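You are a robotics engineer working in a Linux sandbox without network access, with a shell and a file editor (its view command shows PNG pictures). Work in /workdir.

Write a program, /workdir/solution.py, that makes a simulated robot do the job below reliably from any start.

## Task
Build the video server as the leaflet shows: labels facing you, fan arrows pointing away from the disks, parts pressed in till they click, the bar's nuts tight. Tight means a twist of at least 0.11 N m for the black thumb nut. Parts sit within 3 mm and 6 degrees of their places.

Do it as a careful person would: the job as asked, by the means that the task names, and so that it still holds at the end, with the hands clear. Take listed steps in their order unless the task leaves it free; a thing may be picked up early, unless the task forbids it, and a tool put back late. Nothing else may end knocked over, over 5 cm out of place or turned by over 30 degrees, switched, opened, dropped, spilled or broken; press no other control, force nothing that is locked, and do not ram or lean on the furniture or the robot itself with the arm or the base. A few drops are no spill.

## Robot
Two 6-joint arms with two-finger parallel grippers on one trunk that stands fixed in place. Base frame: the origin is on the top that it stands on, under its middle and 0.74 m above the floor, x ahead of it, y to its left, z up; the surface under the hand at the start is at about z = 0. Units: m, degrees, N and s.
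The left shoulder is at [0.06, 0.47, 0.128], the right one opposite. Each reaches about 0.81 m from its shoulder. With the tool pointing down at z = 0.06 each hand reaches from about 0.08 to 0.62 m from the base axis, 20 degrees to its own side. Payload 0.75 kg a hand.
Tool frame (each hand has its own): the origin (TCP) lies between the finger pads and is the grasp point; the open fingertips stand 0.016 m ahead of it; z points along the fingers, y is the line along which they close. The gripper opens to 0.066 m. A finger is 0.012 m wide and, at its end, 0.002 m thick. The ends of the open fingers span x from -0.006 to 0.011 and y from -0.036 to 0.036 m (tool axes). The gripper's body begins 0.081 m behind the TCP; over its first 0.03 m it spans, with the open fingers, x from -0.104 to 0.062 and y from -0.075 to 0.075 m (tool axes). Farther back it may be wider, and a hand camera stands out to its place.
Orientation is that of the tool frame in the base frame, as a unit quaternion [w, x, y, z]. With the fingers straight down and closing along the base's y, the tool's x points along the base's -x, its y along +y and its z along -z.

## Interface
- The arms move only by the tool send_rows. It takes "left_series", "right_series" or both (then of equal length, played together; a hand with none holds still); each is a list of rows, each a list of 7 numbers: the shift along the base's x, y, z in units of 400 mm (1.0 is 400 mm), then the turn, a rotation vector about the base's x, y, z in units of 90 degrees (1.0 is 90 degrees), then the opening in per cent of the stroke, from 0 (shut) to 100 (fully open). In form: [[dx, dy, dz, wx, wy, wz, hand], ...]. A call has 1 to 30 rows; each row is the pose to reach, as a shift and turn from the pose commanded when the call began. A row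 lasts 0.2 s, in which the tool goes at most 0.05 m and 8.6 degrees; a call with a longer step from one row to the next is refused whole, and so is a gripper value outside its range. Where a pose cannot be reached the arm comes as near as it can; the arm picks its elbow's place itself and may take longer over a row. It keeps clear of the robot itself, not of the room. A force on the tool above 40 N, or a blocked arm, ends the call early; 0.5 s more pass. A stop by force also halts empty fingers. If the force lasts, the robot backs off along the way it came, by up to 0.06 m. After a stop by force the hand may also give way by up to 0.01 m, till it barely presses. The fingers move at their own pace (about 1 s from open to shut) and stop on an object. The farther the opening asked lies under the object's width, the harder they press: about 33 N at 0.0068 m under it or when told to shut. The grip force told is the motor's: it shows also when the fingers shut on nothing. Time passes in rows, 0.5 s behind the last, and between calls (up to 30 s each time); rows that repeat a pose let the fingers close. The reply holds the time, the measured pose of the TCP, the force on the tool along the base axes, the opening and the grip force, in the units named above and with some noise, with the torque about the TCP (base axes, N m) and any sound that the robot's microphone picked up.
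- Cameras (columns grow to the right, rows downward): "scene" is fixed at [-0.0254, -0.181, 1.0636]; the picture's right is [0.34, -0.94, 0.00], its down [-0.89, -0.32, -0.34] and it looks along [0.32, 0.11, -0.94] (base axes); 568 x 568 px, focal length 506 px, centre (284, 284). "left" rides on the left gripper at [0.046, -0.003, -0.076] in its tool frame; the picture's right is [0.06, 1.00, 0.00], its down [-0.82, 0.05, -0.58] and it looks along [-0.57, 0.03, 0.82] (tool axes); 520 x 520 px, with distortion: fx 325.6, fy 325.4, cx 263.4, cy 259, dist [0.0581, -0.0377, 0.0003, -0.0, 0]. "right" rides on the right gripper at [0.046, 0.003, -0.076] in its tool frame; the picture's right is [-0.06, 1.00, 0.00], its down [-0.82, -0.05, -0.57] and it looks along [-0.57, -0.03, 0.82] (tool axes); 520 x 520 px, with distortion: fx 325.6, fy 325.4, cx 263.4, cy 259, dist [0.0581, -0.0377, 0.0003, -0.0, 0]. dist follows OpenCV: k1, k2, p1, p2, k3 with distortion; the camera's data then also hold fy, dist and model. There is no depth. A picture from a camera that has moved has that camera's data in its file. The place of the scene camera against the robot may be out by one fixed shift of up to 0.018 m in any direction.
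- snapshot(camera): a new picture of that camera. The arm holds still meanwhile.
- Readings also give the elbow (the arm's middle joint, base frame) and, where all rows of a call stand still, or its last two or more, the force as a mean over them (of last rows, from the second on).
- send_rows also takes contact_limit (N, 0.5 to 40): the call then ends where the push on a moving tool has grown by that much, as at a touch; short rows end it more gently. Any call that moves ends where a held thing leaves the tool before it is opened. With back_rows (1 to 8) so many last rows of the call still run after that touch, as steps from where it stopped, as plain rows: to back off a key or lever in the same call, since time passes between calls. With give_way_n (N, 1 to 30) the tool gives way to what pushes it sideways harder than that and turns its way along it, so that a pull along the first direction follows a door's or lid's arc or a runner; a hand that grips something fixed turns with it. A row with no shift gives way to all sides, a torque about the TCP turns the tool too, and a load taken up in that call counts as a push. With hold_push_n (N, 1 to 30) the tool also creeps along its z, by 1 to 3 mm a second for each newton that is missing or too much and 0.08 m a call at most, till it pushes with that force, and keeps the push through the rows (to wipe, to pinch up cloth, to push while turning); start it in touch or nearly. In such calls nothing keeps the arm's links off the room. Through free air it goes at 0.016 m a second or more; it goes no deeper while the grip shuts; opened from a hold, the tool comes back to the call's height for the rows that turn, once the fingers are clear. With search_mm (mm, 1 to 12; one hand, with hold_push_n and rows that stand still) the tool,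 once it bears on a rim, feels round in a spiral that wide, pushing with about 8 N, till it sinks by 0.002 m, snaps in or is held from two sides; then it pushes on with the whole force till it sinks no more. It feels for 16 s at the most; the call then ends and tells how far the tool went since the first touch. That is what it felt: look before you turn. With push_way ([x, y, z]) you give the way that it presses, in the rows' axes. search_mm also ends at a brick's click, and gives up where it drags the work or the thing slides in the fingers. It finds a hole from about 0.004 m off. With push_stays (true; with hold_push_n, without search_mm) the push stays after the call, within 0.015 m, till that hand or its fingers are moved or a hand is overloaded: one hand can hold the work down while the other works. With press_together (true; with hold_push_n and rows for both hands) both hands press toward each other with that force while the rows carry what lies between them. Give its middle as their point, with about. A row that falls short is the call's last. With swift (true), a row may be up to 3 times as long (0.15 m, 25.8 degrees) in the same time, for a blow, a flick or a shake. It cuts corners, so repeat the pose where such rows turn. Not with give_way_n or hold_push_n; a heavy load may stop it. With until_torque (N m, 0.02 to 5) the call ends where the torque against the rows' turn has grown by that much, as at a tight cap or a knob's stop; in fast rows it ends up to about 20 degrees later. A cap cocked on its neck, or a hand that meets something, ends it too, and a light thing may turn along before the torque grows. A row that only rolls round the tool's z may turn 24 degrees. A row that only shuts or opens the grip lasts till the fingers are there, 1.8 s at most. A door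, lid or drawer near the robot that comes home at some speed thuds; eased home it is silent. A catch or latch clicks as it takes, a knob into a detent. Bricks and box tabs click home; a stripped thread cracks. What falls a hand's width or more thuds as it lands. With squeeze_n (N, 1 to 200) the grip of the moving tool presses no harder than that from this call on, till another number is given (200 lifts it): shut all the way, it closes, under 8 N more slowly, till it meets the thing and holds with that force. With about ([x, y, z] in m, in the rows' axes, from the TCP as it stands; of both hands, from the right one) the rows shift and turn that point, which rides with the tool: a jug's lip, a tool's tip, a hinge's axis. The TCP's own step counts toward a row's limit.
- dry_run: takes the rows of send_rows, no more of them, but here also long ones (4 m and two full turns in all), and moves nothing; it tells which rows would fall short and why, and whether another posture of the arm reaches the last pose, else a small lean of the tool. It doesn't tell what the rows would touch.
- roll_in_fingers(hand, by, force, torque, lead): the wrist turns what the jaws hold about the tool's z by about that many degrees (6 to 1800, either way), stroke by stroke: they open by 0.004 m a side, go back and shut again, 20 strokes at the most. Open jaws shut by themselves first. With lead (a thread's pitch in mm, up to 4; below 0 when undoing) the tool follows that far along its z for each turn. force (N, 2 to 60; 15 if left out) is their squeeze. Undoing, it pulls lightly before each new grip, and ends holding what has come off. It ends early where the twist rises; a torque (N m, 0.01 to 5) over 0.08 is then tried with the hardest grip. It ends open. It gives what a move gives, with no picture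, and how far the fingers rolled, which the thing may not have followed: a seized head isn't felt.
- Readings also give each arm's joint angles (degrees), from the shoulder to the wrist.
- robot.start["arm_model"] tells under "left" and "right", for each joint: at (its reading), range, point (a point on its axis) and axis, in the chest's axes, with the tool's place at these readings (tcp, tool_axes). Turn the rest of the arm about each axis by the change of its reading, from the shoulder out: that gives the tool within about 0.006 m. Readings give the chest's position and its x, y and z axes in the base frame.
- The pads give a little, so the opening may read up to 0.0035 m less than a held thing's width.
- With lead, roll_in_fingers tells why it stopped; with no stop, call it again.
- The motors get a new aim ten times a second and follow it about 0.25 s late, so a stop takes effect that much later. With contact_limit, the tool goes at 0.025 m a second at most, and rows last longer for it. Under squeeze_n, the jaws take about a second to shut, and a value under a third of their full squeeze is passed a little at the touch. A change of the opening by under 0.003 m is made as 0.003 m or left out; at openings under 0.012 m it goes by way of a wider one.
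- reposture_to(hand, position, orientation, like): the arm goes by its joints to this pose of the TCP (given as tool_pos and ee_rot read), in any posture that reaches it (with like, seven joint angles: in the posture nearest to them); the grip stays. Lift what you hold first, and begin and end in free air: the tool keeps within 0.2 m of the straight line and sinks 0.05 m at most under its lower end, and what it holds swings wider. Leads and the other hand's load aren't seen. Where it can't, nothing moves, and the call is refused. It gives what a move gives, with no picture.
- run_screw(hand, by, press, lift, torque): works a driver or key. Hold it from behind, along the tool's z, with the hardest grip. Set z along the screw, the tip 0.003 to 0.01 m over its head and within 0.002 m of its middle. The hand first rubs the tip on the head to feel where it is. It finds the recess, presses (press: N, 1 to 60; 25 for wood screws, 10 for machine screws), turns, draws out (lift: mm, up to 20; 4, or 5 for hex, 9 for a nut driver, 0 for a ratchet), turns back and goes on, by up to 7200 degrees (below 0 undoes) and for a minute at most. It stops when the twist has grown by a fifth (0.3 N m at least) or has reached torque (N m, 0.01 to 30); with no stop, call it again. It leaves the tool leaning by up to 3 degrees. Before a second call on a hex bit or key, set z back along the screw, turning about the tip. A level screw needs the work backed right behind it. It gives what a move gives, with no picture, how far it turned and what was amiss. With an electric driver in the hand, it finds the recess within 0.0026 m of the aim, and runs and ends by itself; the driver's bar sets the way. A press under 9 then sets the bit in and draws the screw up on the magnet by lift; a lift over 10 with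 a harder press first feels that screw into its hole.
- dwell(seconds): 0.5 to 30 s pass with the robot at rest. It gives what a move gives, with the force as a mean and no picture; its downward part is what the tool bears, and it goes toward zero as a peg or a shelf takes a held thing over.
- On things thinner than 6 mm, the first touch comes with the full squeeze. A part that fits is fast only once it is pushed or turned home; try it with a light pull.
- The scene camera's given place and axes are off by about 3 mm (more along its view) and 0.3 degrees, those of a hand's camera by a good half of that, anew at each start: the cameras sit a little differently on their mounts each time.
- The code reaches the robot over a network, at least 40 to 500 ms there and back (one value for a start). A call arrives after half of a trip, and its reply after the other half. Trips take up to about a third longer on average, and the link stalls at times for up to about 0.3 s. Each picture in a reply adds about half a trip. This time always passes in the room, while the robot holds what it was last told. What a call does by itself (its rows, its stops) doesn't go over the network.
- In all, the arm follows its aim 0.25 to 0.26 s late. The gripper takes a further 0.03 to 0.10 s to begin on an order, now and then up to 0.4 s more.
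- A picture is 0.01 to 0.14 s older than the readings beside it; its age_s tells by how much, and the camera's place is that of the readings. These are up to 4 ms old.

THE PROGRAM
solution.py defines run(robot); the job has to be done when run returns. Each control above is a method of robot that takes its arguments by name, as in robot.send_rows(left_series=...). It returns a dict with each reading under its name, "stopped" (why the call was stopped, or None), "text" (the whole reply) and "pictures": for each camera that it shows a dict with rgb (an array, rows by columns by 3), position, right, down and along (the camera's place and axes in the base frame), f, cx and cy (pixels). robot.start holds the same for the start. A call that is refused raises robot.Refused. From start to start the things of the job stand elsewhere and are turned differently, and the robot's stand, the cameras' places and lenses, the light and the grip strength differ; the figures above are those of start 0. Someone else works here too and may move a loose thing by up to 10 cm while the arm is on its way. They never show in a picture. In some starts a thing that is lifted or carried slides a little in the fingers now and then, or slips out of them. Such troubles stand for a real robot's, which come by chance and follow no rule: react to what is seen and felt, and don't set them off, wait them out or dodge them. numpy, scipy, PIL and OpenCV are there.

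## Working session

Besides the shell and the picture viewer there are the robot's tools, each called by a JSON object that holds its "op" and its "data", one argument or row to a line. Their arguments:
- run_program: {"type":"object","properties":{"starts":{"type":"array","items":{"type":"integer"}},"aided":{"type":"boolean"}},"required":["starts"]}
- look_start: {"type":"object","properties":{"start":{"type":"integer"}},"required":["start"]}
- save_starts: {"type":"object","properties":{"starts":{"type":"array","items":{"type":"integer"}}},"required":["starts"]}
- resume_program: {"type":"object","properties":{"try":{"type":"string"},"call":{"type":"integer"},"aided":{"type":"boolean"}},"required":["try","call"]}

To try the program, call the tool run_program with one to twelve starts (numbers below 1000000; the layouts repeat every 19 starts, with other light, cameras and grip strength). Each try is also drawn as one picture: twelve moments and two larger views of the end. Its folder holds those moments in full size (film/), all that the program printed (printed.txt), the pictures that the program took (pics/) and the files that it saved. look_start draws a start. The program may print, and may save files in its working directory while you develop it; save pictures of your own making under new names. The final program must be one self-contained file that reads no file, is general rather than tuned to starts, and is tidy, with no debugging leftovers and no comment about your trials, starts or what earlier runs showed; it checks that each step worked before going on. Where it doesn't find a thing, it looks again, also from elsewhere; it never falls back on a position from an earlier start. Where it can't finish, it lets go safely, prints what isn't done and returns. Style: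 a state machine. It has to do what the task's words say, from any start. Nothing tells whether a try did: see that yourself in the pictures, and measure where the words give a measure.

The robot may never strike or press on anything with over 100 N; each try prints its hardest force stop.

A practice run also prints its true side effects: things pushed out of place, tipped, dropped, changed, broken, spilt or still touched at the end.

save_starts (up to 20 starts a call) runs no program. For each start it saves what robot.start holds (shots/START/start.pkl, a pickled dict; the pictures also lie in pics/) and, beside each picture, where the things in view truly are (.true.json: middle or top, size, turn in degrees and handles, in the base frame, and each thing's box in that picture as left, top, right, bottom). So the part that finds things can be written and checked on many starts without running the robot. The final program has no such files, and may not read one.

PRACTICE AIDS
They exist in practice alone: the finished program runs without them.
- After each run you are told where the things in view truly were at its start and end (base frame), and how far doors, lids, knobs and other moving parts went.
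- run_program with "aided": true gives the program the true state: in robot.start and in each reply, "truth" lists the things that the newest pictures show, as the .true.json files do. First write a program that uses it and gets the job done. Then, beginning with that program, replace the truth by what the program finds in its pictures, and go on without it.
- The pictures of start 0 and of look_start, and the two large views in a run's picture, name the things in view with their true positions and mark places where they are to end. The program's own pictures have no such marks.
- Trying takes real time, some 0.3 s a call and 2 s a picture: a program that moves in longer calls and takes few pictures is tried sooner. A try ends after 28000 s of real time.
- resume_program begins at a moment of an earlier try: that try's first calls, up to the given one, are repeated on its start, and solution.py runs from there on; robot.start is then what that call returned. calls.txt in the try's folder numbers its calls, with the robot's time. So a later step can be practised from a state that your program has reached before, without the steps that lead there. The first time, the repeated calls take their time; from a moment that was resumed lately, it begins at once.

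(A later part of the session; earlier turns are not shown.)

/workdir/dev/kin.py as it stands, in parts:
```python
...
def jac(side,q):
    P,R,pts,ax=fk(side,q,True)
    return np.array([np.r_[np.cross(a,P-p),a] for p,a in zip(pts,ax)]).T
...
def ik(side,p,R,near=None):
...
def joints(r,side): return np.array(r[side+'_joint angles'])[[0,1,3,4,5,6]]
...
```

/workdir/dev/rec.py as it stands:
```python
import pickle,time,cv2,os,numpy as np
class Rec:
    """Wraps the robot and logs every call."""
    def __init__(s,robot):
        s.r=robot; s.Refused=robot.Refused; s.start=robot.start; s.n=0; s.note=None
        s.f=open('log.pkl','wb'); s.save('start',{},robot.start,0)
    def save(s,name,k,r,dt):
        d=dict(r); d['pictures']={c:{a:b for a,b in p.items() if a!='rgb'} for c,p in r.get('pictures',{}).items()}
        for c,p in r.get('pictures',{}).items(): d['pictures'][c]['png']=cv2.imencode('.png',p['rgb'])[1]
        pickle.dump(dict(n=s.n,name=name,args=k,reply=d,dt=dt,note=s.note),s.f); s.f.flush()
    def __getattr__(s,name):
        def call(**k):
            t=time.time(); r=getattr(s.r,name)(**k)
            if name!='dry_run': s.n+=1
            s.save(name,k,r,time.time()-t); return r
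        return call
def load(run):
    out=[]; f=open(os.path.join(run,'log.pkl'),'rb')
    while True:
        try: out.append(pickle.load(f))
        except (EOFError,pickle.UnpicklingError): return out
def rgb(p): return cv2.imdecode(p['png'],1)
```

{"op": "run_program", "data": {
  "starts": [1,12]
}}

```text
start 1: the program ran to its end; ended at 105 s after 110 calls; force stops 2, the hardest at 59 N; side effects: none; picture: runs/005_start1/film.png
truly, at the start (base frame, m): disk clamp bar middle [0.345, 0.185, 0.02], turned -90.0 degrees; heat sink middle [0.465, -0.225, 0.022], turned -90.0 degrees; red disk drive middle [0.33, 0.285, 0.046], turned -90.0 degrees; yellow disk drive middle [0.42, 0.285, 0.046], turned -90.0 degrees; green disk drive middle [0.285, 0.285, 0.046], turned -90.0 degrees; blue disk drive middle [0.375, 0.285, 0.046], turned -90.0 degrees; black thumb nut middle [0.495, 0.284, 0.014], turned 5.0 degrees; case fan middle [0.28, -0.225, 0.038], turned -90.0 degrees; push pin middle [0.456, -0.151, 0.015], turned -34.0 degrees; black thumb nut middle [0.249, 0.327, 0.014], turned -69.0 degrees; case fan middle [0.37, -0.225, 0.038], turned -90.0 degrees; push pin middle [0.557, -0.278, 0.007], turned -51.0 degrees; memory module middle [0.28, -0.325, 0.023], turned -90.0 degrees; memory module middle [0.322, -0.325, 0.023], turned -90.0 degrees; camera power card middle [0.367, -0.33, 0.034], turned -90.0 degrees; power module middle [0.401, -0.384, 0.021], turned -89.0 degrees
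truly, at the end (base frame, m): disk clamp bar middle [0.345, 0.185, 0.02], turned -90.0 degrees; heat sink middle [0.465, -0.225, 0.022], turned -90.0 degrees; red disk drive middle [0.33, 0.285, 0.046], turned -90.0 degrees; yellow disk drive middle [0.42, 0.285, 0.046], turned -90.0 degrees; green disk drive middle [0.285, 0.285, 0.046], turned -90.0 degrees; blue disk drive middle [0.375, 0.285, 0.046], turned -90.0 degrees; black thumb nut middle [0.495, 0.284, 0.014], turned 5.0 degrees; case fan middle [0.28, -0.225, 0.038], turned -90.0 degrees; push pin middle [0.456, -0.151, 0.015], turned -34.0 degrees; black thumb nut middle [0.249, 0.327, 0.014], turned -69.0 degrees; case fan middle [0.37, -0.225, 0.038], turned -90.0 degrees; push pin middle [0.557, -0.278, 0.007], turned -51.0 degrees; memory module middle [0.28, -0.325, 0.023], turned -90.0 degrees; memory module middle [0.322, -0.325, 0.023], turned -90.0 degrees; camera power card middle [0.367, -0.33, 0.034], turned -90.0 degrees; power module middle [0.401, -0.384, 0.021], turned -89.0 degrees
w the measured one']
push pos [ 139.7 -201.2   16.6] cmd-pos [  0.3   1.2 -11.6] lag [-0.    1.84  0.74  0.1  -2.88 -0.1 ] F [-0.7, -5.4, 1.7] t 73.5
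push pos [ 139.7 -201.    16.6] cmd-pos [  0.3   1.  -16.6] lag [-0.1   2.66  1.01  0.1  -3.87 -0.1 ] F [-3.4, -6.5, 18.1] t 74.4
push pos [ 139.7 -201.    16.5] cmd-pos [  0.3   1.  -21.5] lag [-0.1   3.49  1.17  0.1  -4.86 -0.  ] F [-4.4, -12.4, 37.5] t 75.3
push pos [ 139.7 -201.    16.6] cmd-pos [  0.3   1.  -26.6] lag [-0.1   4.35  1.41  0.1  -5.96 -0.  ] F [-0.8, -3.7, 20.7] t 76.6
STOP stopped in row 1 (right hand): the force on the tool passed its limit at 46 N (the readings are from after the stop); the commanded pose is now the measured one ['time_s: 77.8', "right joints allow a turn about the tool's z of: [100.0, -250.0]", 'stops so far: 2, the hardest at 59 N', 'stopped in row 1 (right hand): the force on the tool passed its limit at 46 N (the readings are from after the stop); the commanded pose is now the measured one']
push pos [ 139.7 -201.    16.7] cmd-pos [  0.3   1.  -31.7] lag [-0.1   5.21  1.63  0.1  -7.05 -0.  ] F [-0.6, -2.6, 4.0] t 77.8
up pos [ 139.2 -203.2   50.7] cmd-pos [  0.8   3.2 -25.7] lag [-0.1   3.43  2.17  0.2  -6.8  -0.1 ] F [-0.6, -0.2, -6.8] t 78.6
hold10 pos [ 140.7 -197.9   28. ] cmd-pos [-0.7 -2.1 -3. ] lag [-0.1   0.13  0.57  0.2  -0.5  -0.1 ] F [-0.5, 1.2, 5.1] t 80.9
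time_s: 80.9
left_tool_pos: [0.2991, 0.2515, 0.2205]
left_ee_rot: [-0.002, -0.003, 1.0, -0.002]
left_ft_force: [-0.6, -1.3, -0.4]
left_mean force: [0.24, -0.37, 0.38]
left_moment: [0.06, 0.05, 0.01]
left_width: 0.066
left_finger_force: 0.2
left_joint angles: [42.2, -6.7, 0.0, 99.1, 0.3, 87.6, 42.4]
left_elbow: [0.0781, 0.454, 0.4329]
right_tool_pos: [0.1407, -0.1979, 0.028]
right_ee_rot: [0.002, -0.001, 1.0, 0.001]
right_ft_force: [-0.5, 1.2, 5.1]
right_mean force: [0.39, 1.54, 3.01]
right_moment: [-0.32, 0.12, -0.02]
right_width: 0.0
right_finger_force: 0.1
right_joint angles: [73.6, 0.1, 0.0, 131.8, -0.2, 47.9, 73.6]
right_elbow: [0.0771, -0.413, 0.4281]
right joints allow a turn about the tool's z of: [100.0, -250.0]
chest position: [0.0, 0.0001, 0.1279]
chest axes: [[1.0, 0.0, 0.0], [0.0, 1.0, 0.0], [0.0, 0.0, 1.0]]
stops so far: 2, the hardest at 59 N
up40 pos [ 139.6 -202.7   58.1] cmd-pos [0.4 2.7 6.9] lag [-0.   -1.1  -0.38  0.2   0.28 -0.1 ] F [-1.2, -0.1, -7.3] t 81.7
reposture pos [299.7 -43.  162.3] cmd-pos [0.3 3.  7.7] lag [ 0.13 -0.23 -1.24  0.1   0.36  0.03] F [-7.5, -14.6, -5.5] t 88.0

start 12: the program ran to its end; ended at 111 s after 110 calls; force stops 2, the hardest at 63 N; side effects: none; picture: runs/005_start12/film.png
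truly, at the start (base frame, m): disk clamp bar middle [0.345, 0.185, 0.02], turned -90.0 degrees; heat sink middle [0.465, -0.225, 0.022], turned -90.0 degrees; red disk drive middle [0.33, 0.285, 0.046], turned -90.0 degrees; yellow disk drive middle [0.42, 0.285, 0.046], turned -90.0 degrees; green disk drive middle [0.285, 0.285, 0.046], turned -90.0 degrees; blue disk drive middle [0.375, 0.285, 0.046], turned -90.0 degrees; black thumb nut middle [0.459, 0.294, 0.014], turned 65.0 degrees; case fan middle [0.604, -0.352, 0.013], turned 122.0 degrees; black thumb nut middle [0.134, 0.185, 0.006], turned -161.0 degrees; case fan middle [0.32, -0.482, 0.013], turned 37.0 degrees; memory module middle [0.28, -0.325, 0.023], turned -90.0 degrees; memory module middle [0.322, -0.325, 0.023], turned -90.0 degrees; camera power card middle [0.367, -0.33, 0.034], turned -90.0 degrees; power module middle [0.417, -0.33, 0.031], turned -90.0 degrees; video server chassis middle [0.335, -0.017, 0.058], turned -90.0 degrees; video server kit board middle [0.355, -0.02, 0.017], turned -90.0 degrees
truly, at the end (base frame, m): heat sink middle [0.465, -0.225, 0.022], turned -90.0 degrees; red disk drive middle [0.33, 0.285, 0.046], turned -90.0 degrees; yellow disk drive middle [0.42, 0.285, 0.046], turned -90.0 degrees; green disk drive middle [0.285, 0.285, 0.046], turned -90.0 degrees; blue disk drive middle [0.375, 0.285, 0.046], turned -90.0 degrees; case fan middle [0.604, -0.352, 0.013], turned 122.0 degrees; push pin middle [0.502, -0.425, 0.007], turned 172.0 degrees; black thumb nut middle [0.134, 0.185, 0.006], turned -161.0 degrees; case fan middle [0.32, -0.482, 0.013], turned 37.0 degrees; push pin middle [0.396, -0.474, 0.007], turned 72.0 degrees; memory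 module middle [0.28, -0.325, 0.023], turned -90.0 degrees; memory module middle [0.322, -0.325, 0.023], turned -90.0 degrees; camera power card middle [0.367, -0.33, 0.034], turned -90.0 degrees; power module middle [0.417, -0.33, 0.031], turned -90.0 degrees; video server chassis middle [0.335, -0.017, 0.058], turned -90.0 degrees; video server kit board middle [0.355, -0.02, 0.017], turned -90.0 degrees
d pose is now the measured one']
push pos [ 139.7 -200.8   16.3] cmd-pos [  0.3   0.8 -11.3] lag [-0.1   1.94  0.44  0.1  -2.38 -0.  ] F [-2.0, -6.8, 19.0] t 77.6
push pos [ 139.8 -200.4   16.4] cmd-pos [  0.2   0.4 -16.4] lag [-0.2   2.76  0.81  0.3  -3.47 -0.3 ] F [-0.6, -2.8, 17.2] t 78.5
push pos [ 139.8 -200.4   16.3] cmd-pos [  0.2   0.4 -21.3] lag [-0.2   3.69  0.97  0.3  -4.36 -0.3 ] F [-1.4, -9.8, 37.8] t 79.4
STOP stopped in row 1 (right hand): the force on the tool passed its limit at 63 N (the readings are from after the stop); the commanded pose is now the measured one ['time_s: 80.6', "right joints allow a turn about the tool's z of: [100.0, -250.0]", 'stops so far: 2, the hardest at 63 N', 'stopped in row 1 (right hand): the force on the tool passed its limit at 63 N (the readings are from after the stop); the commanded pose is now the measured one']
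push pos [ 139.8 -200.4   16.4] cmd-pos [  0.2   0.4 -26.4] lag [-0.2   4.55  1.21  0.3  -5.46 -0.2 ] F [-1.6, -3.2, 2.0] t 80.6
push pos [ 139.8 -200.4   16.4] cmd-pos [  0.2   0.4 -31.4] lag [-0.2   5.41  1.43  0.3  -6.45 -0.  ] F [-1.5, -3.9, 17.0] t 81.5
up pos [ 141.  -202.3   46.7] cmd-pos [ -1.    2.3 -21.7] lag [ 0.2   3.03  1.67  0.3  -5.3   0.3 ] F [-0.5, 0.2, -6.2] t 82.6
hold10 pos [ 142.6 -197.7   24.3] cmd-pos [-2.6 -2.3  0.7] lag [ 0.2  -0.27  0.07  0.3   0.8   0.3 ] F [-1.1, 1.3, 5.1] t 84.9
time_s: 84.9
left_tool_pos: [0.302, 0.2514, 0.2195]
left_ee_rot: [0.0, 0.0, 1.0, 0.0]
left_ft_force: [0.7, -0.1, 0.1]
left_mean force: [0.48, -0.09, 0.47]
left_moment: [0.03, 0.03, 0.02]
left_width: 0.0659
left_finger_force: 0.0
left_joint angles: [42.1, -6.3, 0.0, 98.9, 0.0, 87.4, 42.0]
left_elbow: [0.0799, 0.452, 0.433]
right_tool_pos: [0.1426, -0.1977, 0.0243]
right_ee_rot: [0.003, -0.002, 1.0, 0.005]
right_ft_force: [-1.1, 1.3, 5.1]
right_mean force: [-0.18, 1.48, 2.94]
right_moment: [-0.31, 0.03, 0.06]
right_width: 0.0
right_finger_force: 0.1
right_joint angles: [73.3, 0.5, 0.0, 132.3, -0.3, 46.6, 73.2]
right_elbow: [0.078, -0.4099, 0.428]
right joints allow a turn about the tool's z of: [100.0, -240.0]
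chest position: [-0.0, 0.0, 0.128]
chest axes: [[1.0, 0.0, 0.0], [0.0, 1.0, 0.0], [0.0, 0.0, 1.0]]
stops so far: 2, the hardest at 63 N
up40 pos [ 141.9 -200.5   54.5] cmd-pos [-1.9  0.5 10.5] lag [ 0.2  -1.6  -0.58  0.3   1.68  0.2 ] F [0.9, 1.3, -6.7] t 85.7
reposture pos [300.2 -42.6 162.9] cmd-pos [-0.2  2.6  7.1] lag [ 0.13 -0.13 -1.14  0.    0.46  0.23] F [-7.0, -13.5, -3.7] t 92.2
```

```bash
cd /workdir; head -18 runs/005_start1/printed.txt | cut -c1-420; cd dev; python3 - <<'E'
from kin import *
from rec import load
np.set_printoptions(suppress=True,precision=2,linewidth=170)
for run in ('1','12'):
    L=load('../runs/005_start'+run); prev=None
    for e in L:
        if e['name']=='send_rows' and e['note'][2] in(('loop','rand') if run=='1' else ('loop',)):
            r=e['reply']; q=joints(r,'right'); qc=ik('right',*e['note'][1],q); tm=jac('right',q).T@np.r_[r['right_ft_force'],r['right_moment']]
            if prev is not None and e['n']<56: print(e['note'][2][0],'dc',qc-prev[0],'dq',q-prev[1],'lag',qc-q,'tau',tm if run=='1' else '',r['time_s'] if run=='1' else '')
            prev=qc,q
E
```

```text
arrive pos [ 158.8 -151.6  101.1] cmd-pos [ 1.2  1.6 -1.1] lag [-0.05  0.39 -0.25 -0.2  -0.24  0.15] F [4.8, 11.4, 0.1] t 11.7
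dwell pos [ 159.5 -151.9  101.4] cmd-pos [ 0.5  1.9 -1.4] lag [-0.05  0.39 -0.25  0.1  -0.24 -0.15] F [3.5, 5.1, -1.3] t 14.3
above pos [ 140.1 -202.3   42.5] cmd-pos [-0.1  2.3 -2.5] lag [-0.1   0.59 -0.07  0.5  -0.62 -0.4 ] F [2.6, 10.1, -2.4] t 63.1
STOP stopped in row 1 (right hand): the force on the tool changed by as much as was asked; the commanded pose now lies on the row's line, as far along as the tool got ['time_s: 64.4', "right joints allow a turn about the tool's z of: [100.0, -250.0]", "stopped in row 1 (right hand): the force on the tool changed by as much as was asked; the commanded pose now lies on the row's line, as far along as the tool got"]
touch pos [ 139.6 -203.8   37.2] cmd-pos [  0.4   3.8 -47.2] lag [ -0.2    8.05   2.11   0.5  -10.16  -0.5 ] F [0.8, 3.3, -6.2] t 64.4
up40 pos [ 138.9 -206.4   74.3] cmd-pos [  1.1   6.4 -44.3] lag [-0.2  6.6  2.9  0.5 -9.9 -0.6] F [0.0, 0.0, -7.2] t 65.2
reposture pos [ 139.8 -200.4   39.9] cmd-pos [0.2 0.4 0.1] lag [-0.1  -0.01  0.03  0.2  -0.22 -0.3 ] F [0.1, 1.7, 4.8] t 66.3
STOP stopped in row 2 (right hand): the force on the tool changed by as much as was asked; the commanded pose now lies on the row's line, as far along as the tool got ['time_s: 68.3', "right joints allow a turn about the tool's z of: [100.0, -250.0]", "stopped in row 2 (right hand): the force on the tool changed by as much as was asked; the commanded pose now lies on the row's line, as far along as the tool got"]
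touch pos [ 140.2 -199.4   16.7] cmd-pos [ -0.2  -0.6 -26.7] lag [-0.1   4.25  1.61  0.2  -5.96 -0.4 ] F [0.5, 0.2, -1.8] t 68.3
up40 pos [ 139.  -203.8   51. ] cmd-pos [  1.    3.8 -21. ] lag [-0.1  2.5  2.1  0.2 -6.4 -0.4] F [-0.1, 0.2, -7.0] t 69.1
reposture pos [ 139.7 -200.3   40.3] cmd-pos [ 0.3  0.3 -0.3] lag [-0.1  -0.11  0.13  0.1  -0.42 -0.2 ] F [0.4, 1.8, 5.5] t 70.0
push pos [ 139.5 -200.8   20.6] cmd-pos [ 0.5  0.8 -0.6] lag [-0.1  -0.02  0.11  0.1  -0.39 -0.2 ] F [0.0, 2.0, 4.7] t 70.9
push pos [ 139.8 -200.2   16.5] cmd-pos [ 0.2  0.2 -1.5] lag [-0.1   0.05  0.34  0.1  -0.69 -0.2 ] F [-0.5, 1.4, 12.1] t 71.7
push pos [ 139.8 -200.2   16.3] cmd-pos [ 0.2  0.2 -6.3] lag [-0.1   0.93  0.45  0.   -1.58 -0.1 ] F [-1.5, -4.7, 31.6] t 72.6
STOP stopped in row 1 (right hand): the force on the tool passed its limit at 59 N (the readings are from after the stop); the commanded pose is now the measured one ['time_s: 73.5', "right joints allow a turn about the tool's z of: [100.0, -250.0]", 'stops so far: 1, the hardest at 59 N', 'stopped in row 1 (right hand): the force on the tool passed its limit at 59 N (the readings are from after the stop); the comman
push pos [ 139.7 -201.2   16.6] cmd-pos [  0.3   1.2 -11.6] lag [-0.    1.84  0.74  0.1  -2.88 -0.1 ] F [-0.7, -5.4, 1.7] t 73.5
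push pos [ 139.7 -201.    16.6] cmd-pos [  0.3   1.  -16.6] lag [-0.1   2.66  1.01  0.1  -3.87 -0.1 ] F [-3.4, -6.5, 18.1] t 74.4
push pos [ 139.7 -201.    16.5] cmd-pos [  0.3   1.  -21.5] lag [-0.1   3.49  1.17  0.1  -4.86 -0.  ] F [-4.4, -12.4, 37.5] t 75.3
l dc [0.3 0.3 0.3 0.8 0.6 0.8] dq [0.5 0.  0.3 0.7 0.5 1.3] lag [-0.25  0.99 -0.15  0.6   0.06 -0.45] tau [-0.33 -0.78 -2.18 -0.22 -1.28 -0.  ] 16.0
l dc [0.3 0.3 0.3 0.8 0.6 0.8] dq [0.2 0.  0.4 0.7 0.7 0.9] lag [-0.15  1.29 -0.25  0.7  -0.04 -0.55] tau [-0.34 -0.96 -2.06 -0.36 -1.11 -0.08] 16.8
l dc [0.3 0.3 0.3 0.8 0.6 0.8] dq [0.5 0.  0.3 0.8 0.6 0.7] lag [-0.35  1.59 -0.25  0.7  -0.04 -0.45] tau [-0.06 -1.27 -1.41 -0.19 -0.49 -0.1 ] 17.7
l dc [0.3 0.3 0.3 0.8 0.6 0.8] dq [0.1 0.4 0.2 0.9 0.7 0.7] lag [-0.15  1.49 -0.15  0.6  -0.14 -0.35] tau [-0.08 -1.17 -1.28 -0.16 -0.43 -0.05] 18.5
l dc [0.3 0.3 0.3 0.8 0.6 0.8] dq [0.4 0.3 0.3 0.8 0.6 0.9] lag [-0.25  1.49 -0.15  0.6  -0.14 -0.45] tau [ 0.16 -1.08 -1.4  -0.   -0.6  -0.06] 19.4
l dc [-0.3 -0.3 -0.3 -0.8 -0.6 -0.8] dq [-0.1  0.   0.  -0.6 -0.4 -0.5] lag [-0.45  1.19 -0.45  0.4  -0.34 -0.75] tau [-0.13 -0.26 -0.95  0.1  -0.19  0.05] 20.2
l dc [-0.3 -0.3 -0.3 -0.8 -0.6 -0.8] dq [-0.2  0.   0.1 -0.6 -0.5 -1. ] lag [-0.55  0.89 -0.85  0.2  -0.44 -0.55] tau [0.26 0.87 1.03 0.29 0.48 0.07] 21.0
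l dc [-0.3 -0.3 -0.3 -0.8 -0.6 -0.8] dq [-0.3 -0.1 -0.1 -0.9 -0.4 -0.7] lag [-0.55  0.69 -1.05  0.3  -0.64 -0.65] tau [-0.06  1.23  1.67  0.05  0.67  0.05] 21.9
l dc [-0.3 -0.3 -0.3 -0.8 -0.6 -0.8] dq [-0.4  0.  -0.3 -0.8 -0.6 -0.6] lag [-0.45  0.39 -1.05  0.3  -0.64 -0.85] tau [-0.05  2.19  1.47  0.08  0.04  0.05] 22.7
l dc [-0.3 -0.3 -0.3 -0.8 -0.6 -0.8] dq [-0.3 -0.3 -0.1 -0.7 -0.9 -1.1] lag [-0.45  0.39 -1.25  0.2  -0.34 -0.55] tau [-0.18  1.82  1.29  0.08  0.17  0.09] 23.6
l dc [-0.3 -0.3 -0.3 -0.8 -0.6 -0.8] dq [-0.5 -0.3 -0.4 -0.7 -0.6 -1.1] lag [-0.25  0.39 -1.15  0.1  -0.34 -0.25] tau [-0.08  2.15  1.38  0.1   0.02  0.05] 24.4
l dc [-0.3 -0.3 -0.3 -0.8 -0.6 -0.8] dq [-0.3 -0.1 -0.4 -0.6 -0.5 -0.6] lag [-0.25  0.19 -1.05 -0.1  -0.44 -0.45] tau [0.08 2.36 1.71 0.21 0.17 0.05] 25.2
l dc [-0.3 -0.3 -0.3 -0.8 -0.6 -0.8] dq [ 0.  -0.3 -0.4 -1.1 -0.4 -0.7] lag [-0.55  0.19 -0.95  0.2  -0.64 -0.55] tau [0.54 2.21 1.86 0.51 0.34 0.06] 26.1
l dc [-0.3 -0.3 -0.3 -0.8 -0.6 -0.8] dq [-0.6 -0.4 -0.2 -0.6 -0.7 -1.2] lag [-0.25  0.29 -1.05 -0.   -0.54 -0.15] tau [-0.13  2.25  1.46  0.14  0.03  0.08] 26.9
l dc [-0.3 -0.3 -0.3 -0.8 -0.6 -0.8] dq [-0.2 -0.2 -0.3 -0.9 -0.7 -0.5] lag [-0.35  0.19 -1.05  0.1  -0.44 -0.45] tau [ 0.43  1.97  1.    0.39 -0.11  0.06] 27.7
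l dc [-0.3 -0.3 -0.3 -0.8 -0.6 -0.8] dq [-0.3 -0.4 -0.3 -0.9 -0.6 -1. ] lag [-0.35  0.29 -1.05  0.2  -0.44 -0.25] tau [-0.1   1.65  1.41  0.17  0.37  0.07] 28.6
l dc [-0.3 -0.3 -0.3 -0.8 -0.6 -0.8] dq [-0.6 -0.2 -0.3 -0.3 -0.6 -0.9] lag [-0.05  0.19 -1.05 -0.3  -0.44 -0.15] tau [-0.01  2.17  1.56  0.27  0.16  0.11] 29.5
l dc [0.3 0.3 0.3 0.8 0.6 0.8] dq [ 0.3 -0.1 -0.1  0.1  0.2  0.6] lag [-0.05  0.59 -0.65  0.4  -0.04  0.05] tau [-0.09  0.46 -0.68 -0.22 -0.93 -0.05] 30.3
l dc [0.3 0.3 0.3 0.8 0.6 0.8] dq [0.2 0.  0.  0.9 0.6 0.9] lag [ 0.05  0.89 -0.35  0.3  -0.04 -0.05] tau [-0.33 -0.14 -1.16 -0.38 -0.98 -0.08] 31.2
l dc [0.3 0.3 0.3 0.8 0.6 0.8] dq [0.5 0.1 0.1 0.6 0.7 0.9] lag [-0.15  1.09 -0.15  0.5  -0.14 -0.15] tau [-0.25 -0.94 -1.24 -0.34 -0.59 -0.09] 32.0
l dc [0.3 0.3 0.3 0.8 0.6 0.8] dq [0.4 0.  0.3 0.6 0.6 1.2] lag [-0.25  1.39 -0.15  0.7  -0.14 -0.55] tau [ 0.07 -1.26 -1.52 -0.13 -0.62 -0.05] 32.8
l dc [0.3 0.3 0.3 0.8 0.6 0.8] dq [0.2 0.2 0.5 0.9 0.3 0.3] lag [-0.15  1.49 -0.35  0.6   0.16 -0.05] tau [-0.23 -1.36 -1.69 -0.3  -0.67 -0.08] 33.7
l dc [0.3 0.3 0.3 0.8 0.6 0.8] dq [0.4 0.5 0.1 0.8 1.  1.1] lag [-0.25  1.29 -0.15  0.6  -0.24 -0.35] tau [-0.04 -1.   -0.89 -0.18 -0.34 -0.07] 34.5
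l dc [0.3 0.3 0.3 0.8 0.6 0.8] dq [0.4 0.1 0.3 0.7 0.5 1.1] lag [-0.35  1.49 -0.15  0.7  -0.14 -0.65] tau [-0.24 -1.03 -1.36 -0.27 -0.54 -0.06] 35.3
l dc [0.3 0.3 0.3 0.8 0.6 0.8] dq [0.  0.5 0.4 1.  0.7 0.1] lag [-0.05  1.29 -0.25  0.5  -0.24  0.05] tau [-0.23 -0.89 -0.52 -0.32 -0.12 -0.09] 36.2
r dc [-0.42 -1.03 -0.61 -2.13 -1.02 -1.56] dq [ 0.   0.   0.  -1.8 -0.6 -0.8] lag [-0.48  0.26 -0.86  0.17 -0.66 -0.72] tau [-0.    1.6   0.31  0.14 -0.39  0.08] 37.0
r dc [-0.25  2.18 -1.57 -0.54  0.68  0.29] dq [-0.3  1.  -1.4 -0.6  0.2 -0.1] lag [-0.43  1.44 -1.03  0.23 -0.18 -0.32] tau [-0.05  0.66  3.34  0.1   1.55  0.04] 37.9
r dc [ 2.   -1.6   2.46  0.27 -1.32  2.25] dq [ 1.6 -0.4  1.6  0.1 -1.1  2. ] lag [-0.03  0.24 -0.17  0.4  -0.4  -0.07] tau [ 0.09 -0.19 -4.13 -0.13 -2.36 -0.07] 38.7
r dc [-1.84 -0.24 -0.65  0.54 -1.19 -2.75] dq [-1.5 -0.4  0.   0.4 -0.9 -2.3] lag [-0.38  0.4  -0.82  0.55 -0.69 -0.52] tau [ 0.04  1.41 -0.03 -0.09 -0.47 -0.03] 39.6
r dc [-0.22  1.03 -0.77 -0.54  1.98  0.14] dq [-0.2  0.  -0.5 -0.2  1.4 -0.2] lag [-0.4   1.44 -1.09  0.21 -0.1  -0.18] tau [0.13 0.79 3.48 0.28 1.59 0.05] 40.4
r dc [ 0.55 -1.51  1.38  1.19 -1.06 -0.1 ] dq [ 0.2 -0.4  0.5  1.  -0.8 -0.1] lag [-0.05  0.32 -0.22  0.4  -0.36 -0.18] tau [-0.1   0.02 -3.59 -0.2  -2.14 -0.05] 41.3
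r dc [ 0.45 -1.    0.44 -1.25 -0.78 -0.16] dq [ 0.4 -0.7  0.3 -0.8 -0.4  0.1] lag [ 0.    0.02 -0.08 -0.05 -0.74 -0.44] tau [-0.18 -0.04 -3.3   0.03 -1.87  0.06] 42.2
r dc [-2.31  2.76 -2.97  2.23  2.8  -3.69] dq [-2.   1.3 -2.   1.7  2.2 -3.5] lag [-0.31  1.49 -1.05  0.48 -0.14 -0.64] tau [ 0.03  0.78  3.46 -0.1   1.64 -0.04] 43.0
r dc [ 0.79  0.64 -0.89 -1.8   0.6   2.83] dq [ 0.7  0.6 -0.6 -1.5  0.1  2.4] lag [-0.22  1.53 -1.34  0.18  0.36 -0.21] tau [0.17 0.64 3.08 0.21 1.38 0.01] 43.9
r dc [ 2.15 -2.57  3.14 -0.64 -2.7   3.76] dq [ 2.1 -1.3  1.8 -0.6 -1.6  3.6] lag [-0.16  0.25  0.    0.14 -0.74 -0.05] tau [-0.15  0.02 -3.55 -0.03 -2.06  0.02] 44.7
r dc [-1.54 -0.34 -0.69  1.24  2.59 -2.48] dq [-1.1 -0.6  0.2  0.9  1.8 -1.9] lag [-0.61  0.51 -0.89  0.48  0.05 -0.62] tau [-0.02  1.28 -0.4  -0.1  -1.25  0.  ] 45.7
r dc [-0.32  3.38 -3.25 -0.87  1.41 -0.93] dq [-0.7  2.3 -3.  -0.4  1.5 -1.1] lag [-0.23  1.59 -1.13  0.02 -0.04 -0.45] tau [0.1  1.08 3.91 0.21 1.71 0.02] 46.6
r dc [ 0.21 -2.43  2.03 -0.44 -0.66  0.14] dq [ 0.2 -1.1  1.1 -0.7 -0.3 -0.1] lag [-0.22  0.26 -0.2   0.28 -0.4  -0.21] tau [-0.01 -0.13 -3.64  0.04 -2.03  0.03] 47.4
r dc [ 0.85  1.72 -0.78  0.53 -1.48  2.67] dq [ 0.7  0.4  0.1  0.5 -1.6  2.6] lag [-0.07  1.57 -1.09  0.31 -0.29 -0.14] tau [ 0.24  0.34  2.48  0.04  1.73 -0.06] 48.3
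l dc [0.3 0.3 0.3 0.8 0.6 0.8] dq [0.5 0.  0.3 1.  0.5 0.9] lag [-0.15  0.79  0.05  0.5  -0.04 -0.35] tau  
l dc [0.3 0.3 0.3 0.8 0.6 0.8] dq [0.4 0.  0.4 0.6 0.5 0.7] lag [-0.25  1.09 -0.05  0.7   0.06 -0.25] tau  
l dc [0.3 0.3 0.3 0.8 0.6 0.8] dq [0.2 0.4 0.3 0.9 0.6 1. ] lag [-0.15  0.99 -0.05  0.6   0.06 -0.45] tau  
l dc [0.3 0.3 0.3 0.8 0.6 0.8] dq [0.3 0.  0.5 0.8 0.6 0.5] lag [-0.15  1.29 -0.25  0.6   0.06 -0.15] tau  
l dc [0.3 0.3 0.3 0.8 0.6 0.8] dq [0.2 0.2 0.2 1.  0.8 0.9] lag [-0.05  1.39 -0.15  0.4  -0.14 -0.25] tau  
l dc [-0.3 -0.3 -0.3 -0.8 -0.6 -0.8] dq [ 0.   0.1  0.  -0.8 -0.1  0. ] lag [-0.35  0.99 -0.45  0.4  -0.64 -1.05] tau  
l dc [-0.3 -0.3 -0.3 -0.8 -0.6 -0.8] dq [-0.4  0.  -0.1 -0.5 -0.5 -1.3] lag [-0.25  0.69 -0.65  0.1  -0.74 -0.55] tau  
l dc [-0.3 -0.3 -0.3 -0.8 -0.6 -0.8] dq [-0.1  0.  -0.1 -1.2 -0.9 -0.9] lag [-0.45  0.39 -0.85  0.5  -0.44 -0.45] tau  
l dc [-0.3 -0.3 -0.3 -0.8 -0.6 -0.8] dq [-0.5 -0.4  0.  -0.6 -0.8 -0.7] lag [-0.25  0.49 -1.15  0.3  -0.24 -0.55] tau  
l dc [-0.3 -0.3 -0.3 -0.8 -0.6 -0.8] dq [-0.4 -0.1 -0.4 -0.7 -0.5 -1.2] lag [-0.15  0.29 -1.05  0.2  -0.34 -0.15] tau  
l dc [-0.3 -0.3 -0.3 -0.8 -0.6 -0.8] dq [ 0.  -0.1 -0.7 -0.9 -0.5 -0.5] lag [-0.45  0.09 -0.65  0.3  -0.44 -0.45] tau  
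l dc [-0.3 -0.3 -0.3 -0.8 -0.6 -0.8] dq [-0.3 -0.3  0.  -0.6 -0.8 -1. ] lag [-0.45  0.09 -0.95  0.1  -0.24 -0.25] tau  
l dc [-0.3 -0.3 -0.3 -0.8 -0.6 -0.8] dq [-0.1 -0.2 -0.6 -1.1 -0.1 -0.3] lag [-0.65 -0.01 -0.65  0.4  -0.74 -0.75] tau  
l dc [-0.3 -0.3 -0.3 -0.8 -0.6 -0.8] dq [-0.6 -0.5 -0.1 -0.5 -1.  -1.1] lag [-0.35  0.19 -0.85  0.1  -0.34 -0.45] tau  
l dc [-0.3 -0.3 -0.3 -0.8 -0.6 -0.8] dq [-0.2 -0.1 -0.5 -0.9 -0.3 -0.6] lag [-0.45 -0.01 -0.65  0.2  -0.64 -0.65] tau  
l dc [-0.3 -0.3 -0.3 -0.8 -0.6 -0.8] dq [-0.4 -0.3 -0.2 -0.7 -0.8 -1.2] lag [-0.35 -0.01 -0.75  0.1  -0.44 -0.25] tau  
l dc [-0.3 -0.3 -0.3 -0.8 -0.6 -0.8] dq [-0.3 -0.1 -0.5 -0.7 -0.6 -0.9] lag [-0.35 -0.21 -0.55 -0.   -0.44 -0.15] tau  
l dc [0.3 0.3 0.3 0.8 0.6 0.8] dq [ 0.  -0.2  0.   0.3 -0.2  0.9] lag [-0.05  0.29 -0.25  0.5   0.36 -0.25] tau  
l dc [0.3 0.3 0.3 0.8 0.6 0.8] dq [0.4 0.  0.1 0.7 0.9 0.7] lag [-0.15  0.59 -0.05  0.6   0.06 -0.15] tau  
l dc [0.3 0.3 0.3 0.8 0.6 0.8] dq [0.2 0.  0.4 1.  0.2 1. ] lag [-0.05  0.89 -0.15  0.4   0.46 -0.35] tau  
l dc [0.3 0.3 0.3 0.8 0.6 0.8] dq [0.4 0.2 0.3 0.7 0.8 0.7] lag [-0.15  0.99 -0.15  0.5   0.26 -0.25] tau  
l dc [0.3 0.3 0.3 0.8 0.6 0.8] dq [0.2 0.4 0.1 0.7 1.1 0.7] lag [-0.05  0.89  0.05  0.6  -0.24 -0.15] tau  
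l dc [0.3 0.3 0.3 0.8 0.6 0.8] dq [0.3 0.2 0.4 0.9 0.3 0.7] lag [-0.05  0.99 -0.05  0.5   0.06 -0.05] tau  
l dc [0.3 0.3 0.3 0.8 0.6 0.8] dq [0.2 0.4 0.2 0.9 0.8 0.7] lag [ 0.05  0.89  0.05  0.4  -0.14  0.05] tau  
l dc [0.3 0.3 0.3 0.8 0.6 0.8] dq [0.4 0.1 0.3 0.6 0.5 1.2] lag [-0.05  1.09  0.05  0.6  -0.04 -0.35] tau  
```

```bash
cd /workdir; ls; ls src dev runs; wc -l src/* dev/*.py dev/*.tmpl; cat src/a_math.py src/b_solids.py
```

```text
dev
mont.py
pics
runs
shots
solution.py
src
start0
v
dev:
__pycache__
fiterr.py
gauge.pkl
geo.py
kin.py
lib.py
mk_models.py
models.tmpl
models_fit.tmpl
poses.pkl
rec.py
refine.py
sfm.py
show.py
views.py

runs:
002_start1
003_start1
004_start1
004_start12
005_start1
005_start12

src:
a_math.py
b_solids.py
c_models.py
d_vision.py
   89 src/a_math.py
   88 src/b_solids.py
  132 src/c_models.py
  225 src/d_vision.py
   41 dev/fiterr.py
   23 dev/geo.py
   42 dev/kin.py
   22 dev/lib.py
    3 dev/mk_models.py
   22 dev/rec.py
   63 dev/refine.py
   70 dev/sfm.py
    7 dev/show.py
   64 dev/views.py
  130 dev/models.tmpl
  130 dev/models_fit.tmpl
 1151 total
import os

os.environ.setdefault("OPENBLAS_NUM_THREADS", "1")

import cv2
import numpy as np
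from scipy.spatial.transform import Rotation

cv2.setNumThreads(1)


# ----------------------------------------------------------------------------
# Poses: 4 x 4 matrices, lengths in mm, angles in degrees
# ----------------------------------------------------------------------------

rad, deg, norm, inv = np.radians, np.degrees, np.linalg.norm, np.linalg.inv
X, Y, Z = np.eye(3)


def shift(x=0.0, y=0.0, z=0.0):
    pose = np.eye(4)
    pose[:3, 3] = x, y, z
    return pose


def turn(vector):
    pose = np.eye(4)
    pose[:3, :3] = cv2.Rodrigues(rad(np.asarray(vector, float)))[0]
    return pose


def rx(angle):
    return turn(angle * X)


def ry(angle):
    return turn(angle * Y)


def rz(angle):
    return turn(angle * Z)


def turn_of(pose):
    return deg(Rotation.from_matrix(pose[:3, :3]).as_rotvec())


def yaw_of(vector):
    return deg(np.arctan2(vector[1], vector[0]))


def wrap(angle, period=360):
    return (angle + period / 2) % period - period / 2


def unit(vector):
    return vector / np.maximum(norm(vector, axis=-1, keepdims=True), 1e-9)


def apply(pose, points):
    return np.asarray(points, float) @ pose[:3, :3].T + pose[:3, 3]


def placed(pose, point):
    """The pose with its origin put at the point."""
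    pose = pose.copy()
    pose[:3, 3] = point
    return pose


def nudged(pose, step):
    """The pose shifted and turned about its own origin, in the outer axes."""
    return placed(turn(step[3:]) @ pose, pose[:3, 3] + step[:3])


def step_between(a, b):
    """The step with which nudged(a, step) is b."""
    return np.r_[b[:3, 3] - a[:3, 3], turn_of(b @ inv(a))]


def gap_between(a, b):
    step = step_between(a, b)
    return norm(step[:3]), norm(step[3:])


def spread(*sigmas):
    return np.diag(np.square(np.array(sigmas, float)))


# ----------------------------------------------------------------------------
# Shapes made of convex solids
# ----------------------------------------------------------------------------

class Solid:
    """A convex solid between two matching polygons."""

    def __init__(self, low, high, colour, smooth=False):
        n = len(low)
        self.corners = np.vstack([low, high]).astype(float)
        self.colour = np.array(colour, float)
        faces = [(i, (i + 1) % n, n + (i + 1) % n, n + i) for i in range(n)]
        faces += [range(n), range(n, 2 * n)]
        middle = self.corners.mean(0)
        planes = []
        for face in faces:
            points = self.corners[list(face)]
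            normal = unit(np.cross(points, np.roll(points, -1, 0)).sum(0))
            normal *= np.sign(normal @ (points.mean(0) - middle))
            planes.append(np.r_[normal, normal @ points.mean(0)])
        self.planes = np.array(planes)
        self.edges = []
        for i in range(n):
            j = (i + 1) % n
            self.edges += [(i, j, i, n, False), (n + i, n + j, i, n + 1, False),
                           (j, n + j, i, j, smooth)]


def prism(outline, span, colour, axis=2, smooth=False):
    """An outline in the two other axes, drawn out along the given axis."""
    low, high = (np.insert(np.array(outline, float), axis, end, 1) for end in span)
    return Solid(low, high, colour, smooth)


def box(xs, ys, zs, colour):
    outline = [(xs[0], ys[0]), (xs[1], ys[0]), (xs[1], ys[1]), (xs[0], ys[1])]
    return prism(outline, zs, colour)


def rod(centre, diameter, span, colour, axis=2):
    angles = np.linspace(0, 2 * np.pi, 20, endpoint=False)
    outline = np.c_[np.cos(angles), np.sin(angles)] * diameter * 0.504 + centre
    return prism(outline, span, colour, axis, smooth=True)


def around(centre, size):
    return centre - size / 2, centre + size / 2


def walls(xs, ys, zs, thickness, colour):
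    """Four walls with these outer bounds."""
    inner = xs[0] + thickness, xs[1] - thickness
    return [box((xs[0], inner[0]), ys, zs, colour), box((inner[1], xs[1]), ys, zs, colour),
            box(inner, (ys[0], ys[0] + thickness), zs, colour),
            box(inner, (ys[1] - thickness, ys[1]), zs, colour)]


class Shape:
    """Solids, with points sampled along their edges. Those in plain only hide others."""

    def __init__(self, solids, spacing=2.0, plain=()):
        self.solids = list(solids) + list(plain)
        self.corners = np.vstack([s.corners for s in self.solids])
        self.starts = np.cumsum([0] + [len(s.corners) for s in self.solids[:-1]])
        self.low, self.high = self.corners.min(0), self.corners.max(0)
        rows = [np.zeros((0, 16))]
        for k, solid in enumerate(solids):
            for i, j, f, g, smooth in solid.edges:
                a, b = solid.corners[[i, j]]
                if norm(b - a) < 0.5:
                    continue
                n = max(1, int(norm(b - a) / spacing))
                points = a + np.outer((np.arange(n) + 0.5) / n, b - a)
                rest = np.r_[unit(b - a), solid.planes[f, :3], solid.planes[g, :3], smooth, k, f, g]
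                rows.append(np.c_[points, np.tile(rest, (n, 1))])
        rows = np.vstack(rows)
        self.points, self.tangents = rows[:, :3], rows[:, 3:6]
        self.sides, self.smooth = rows[:, 6:12].reshape(-1, 2, 3), rows[:, 12] > 0
        self.owner = rows[:, 13:].astype(int)


class Body:
    """A shape at a pose."""

    def __init__(self, shape, pose):
        self.shape, self.pose = shape, pose
```

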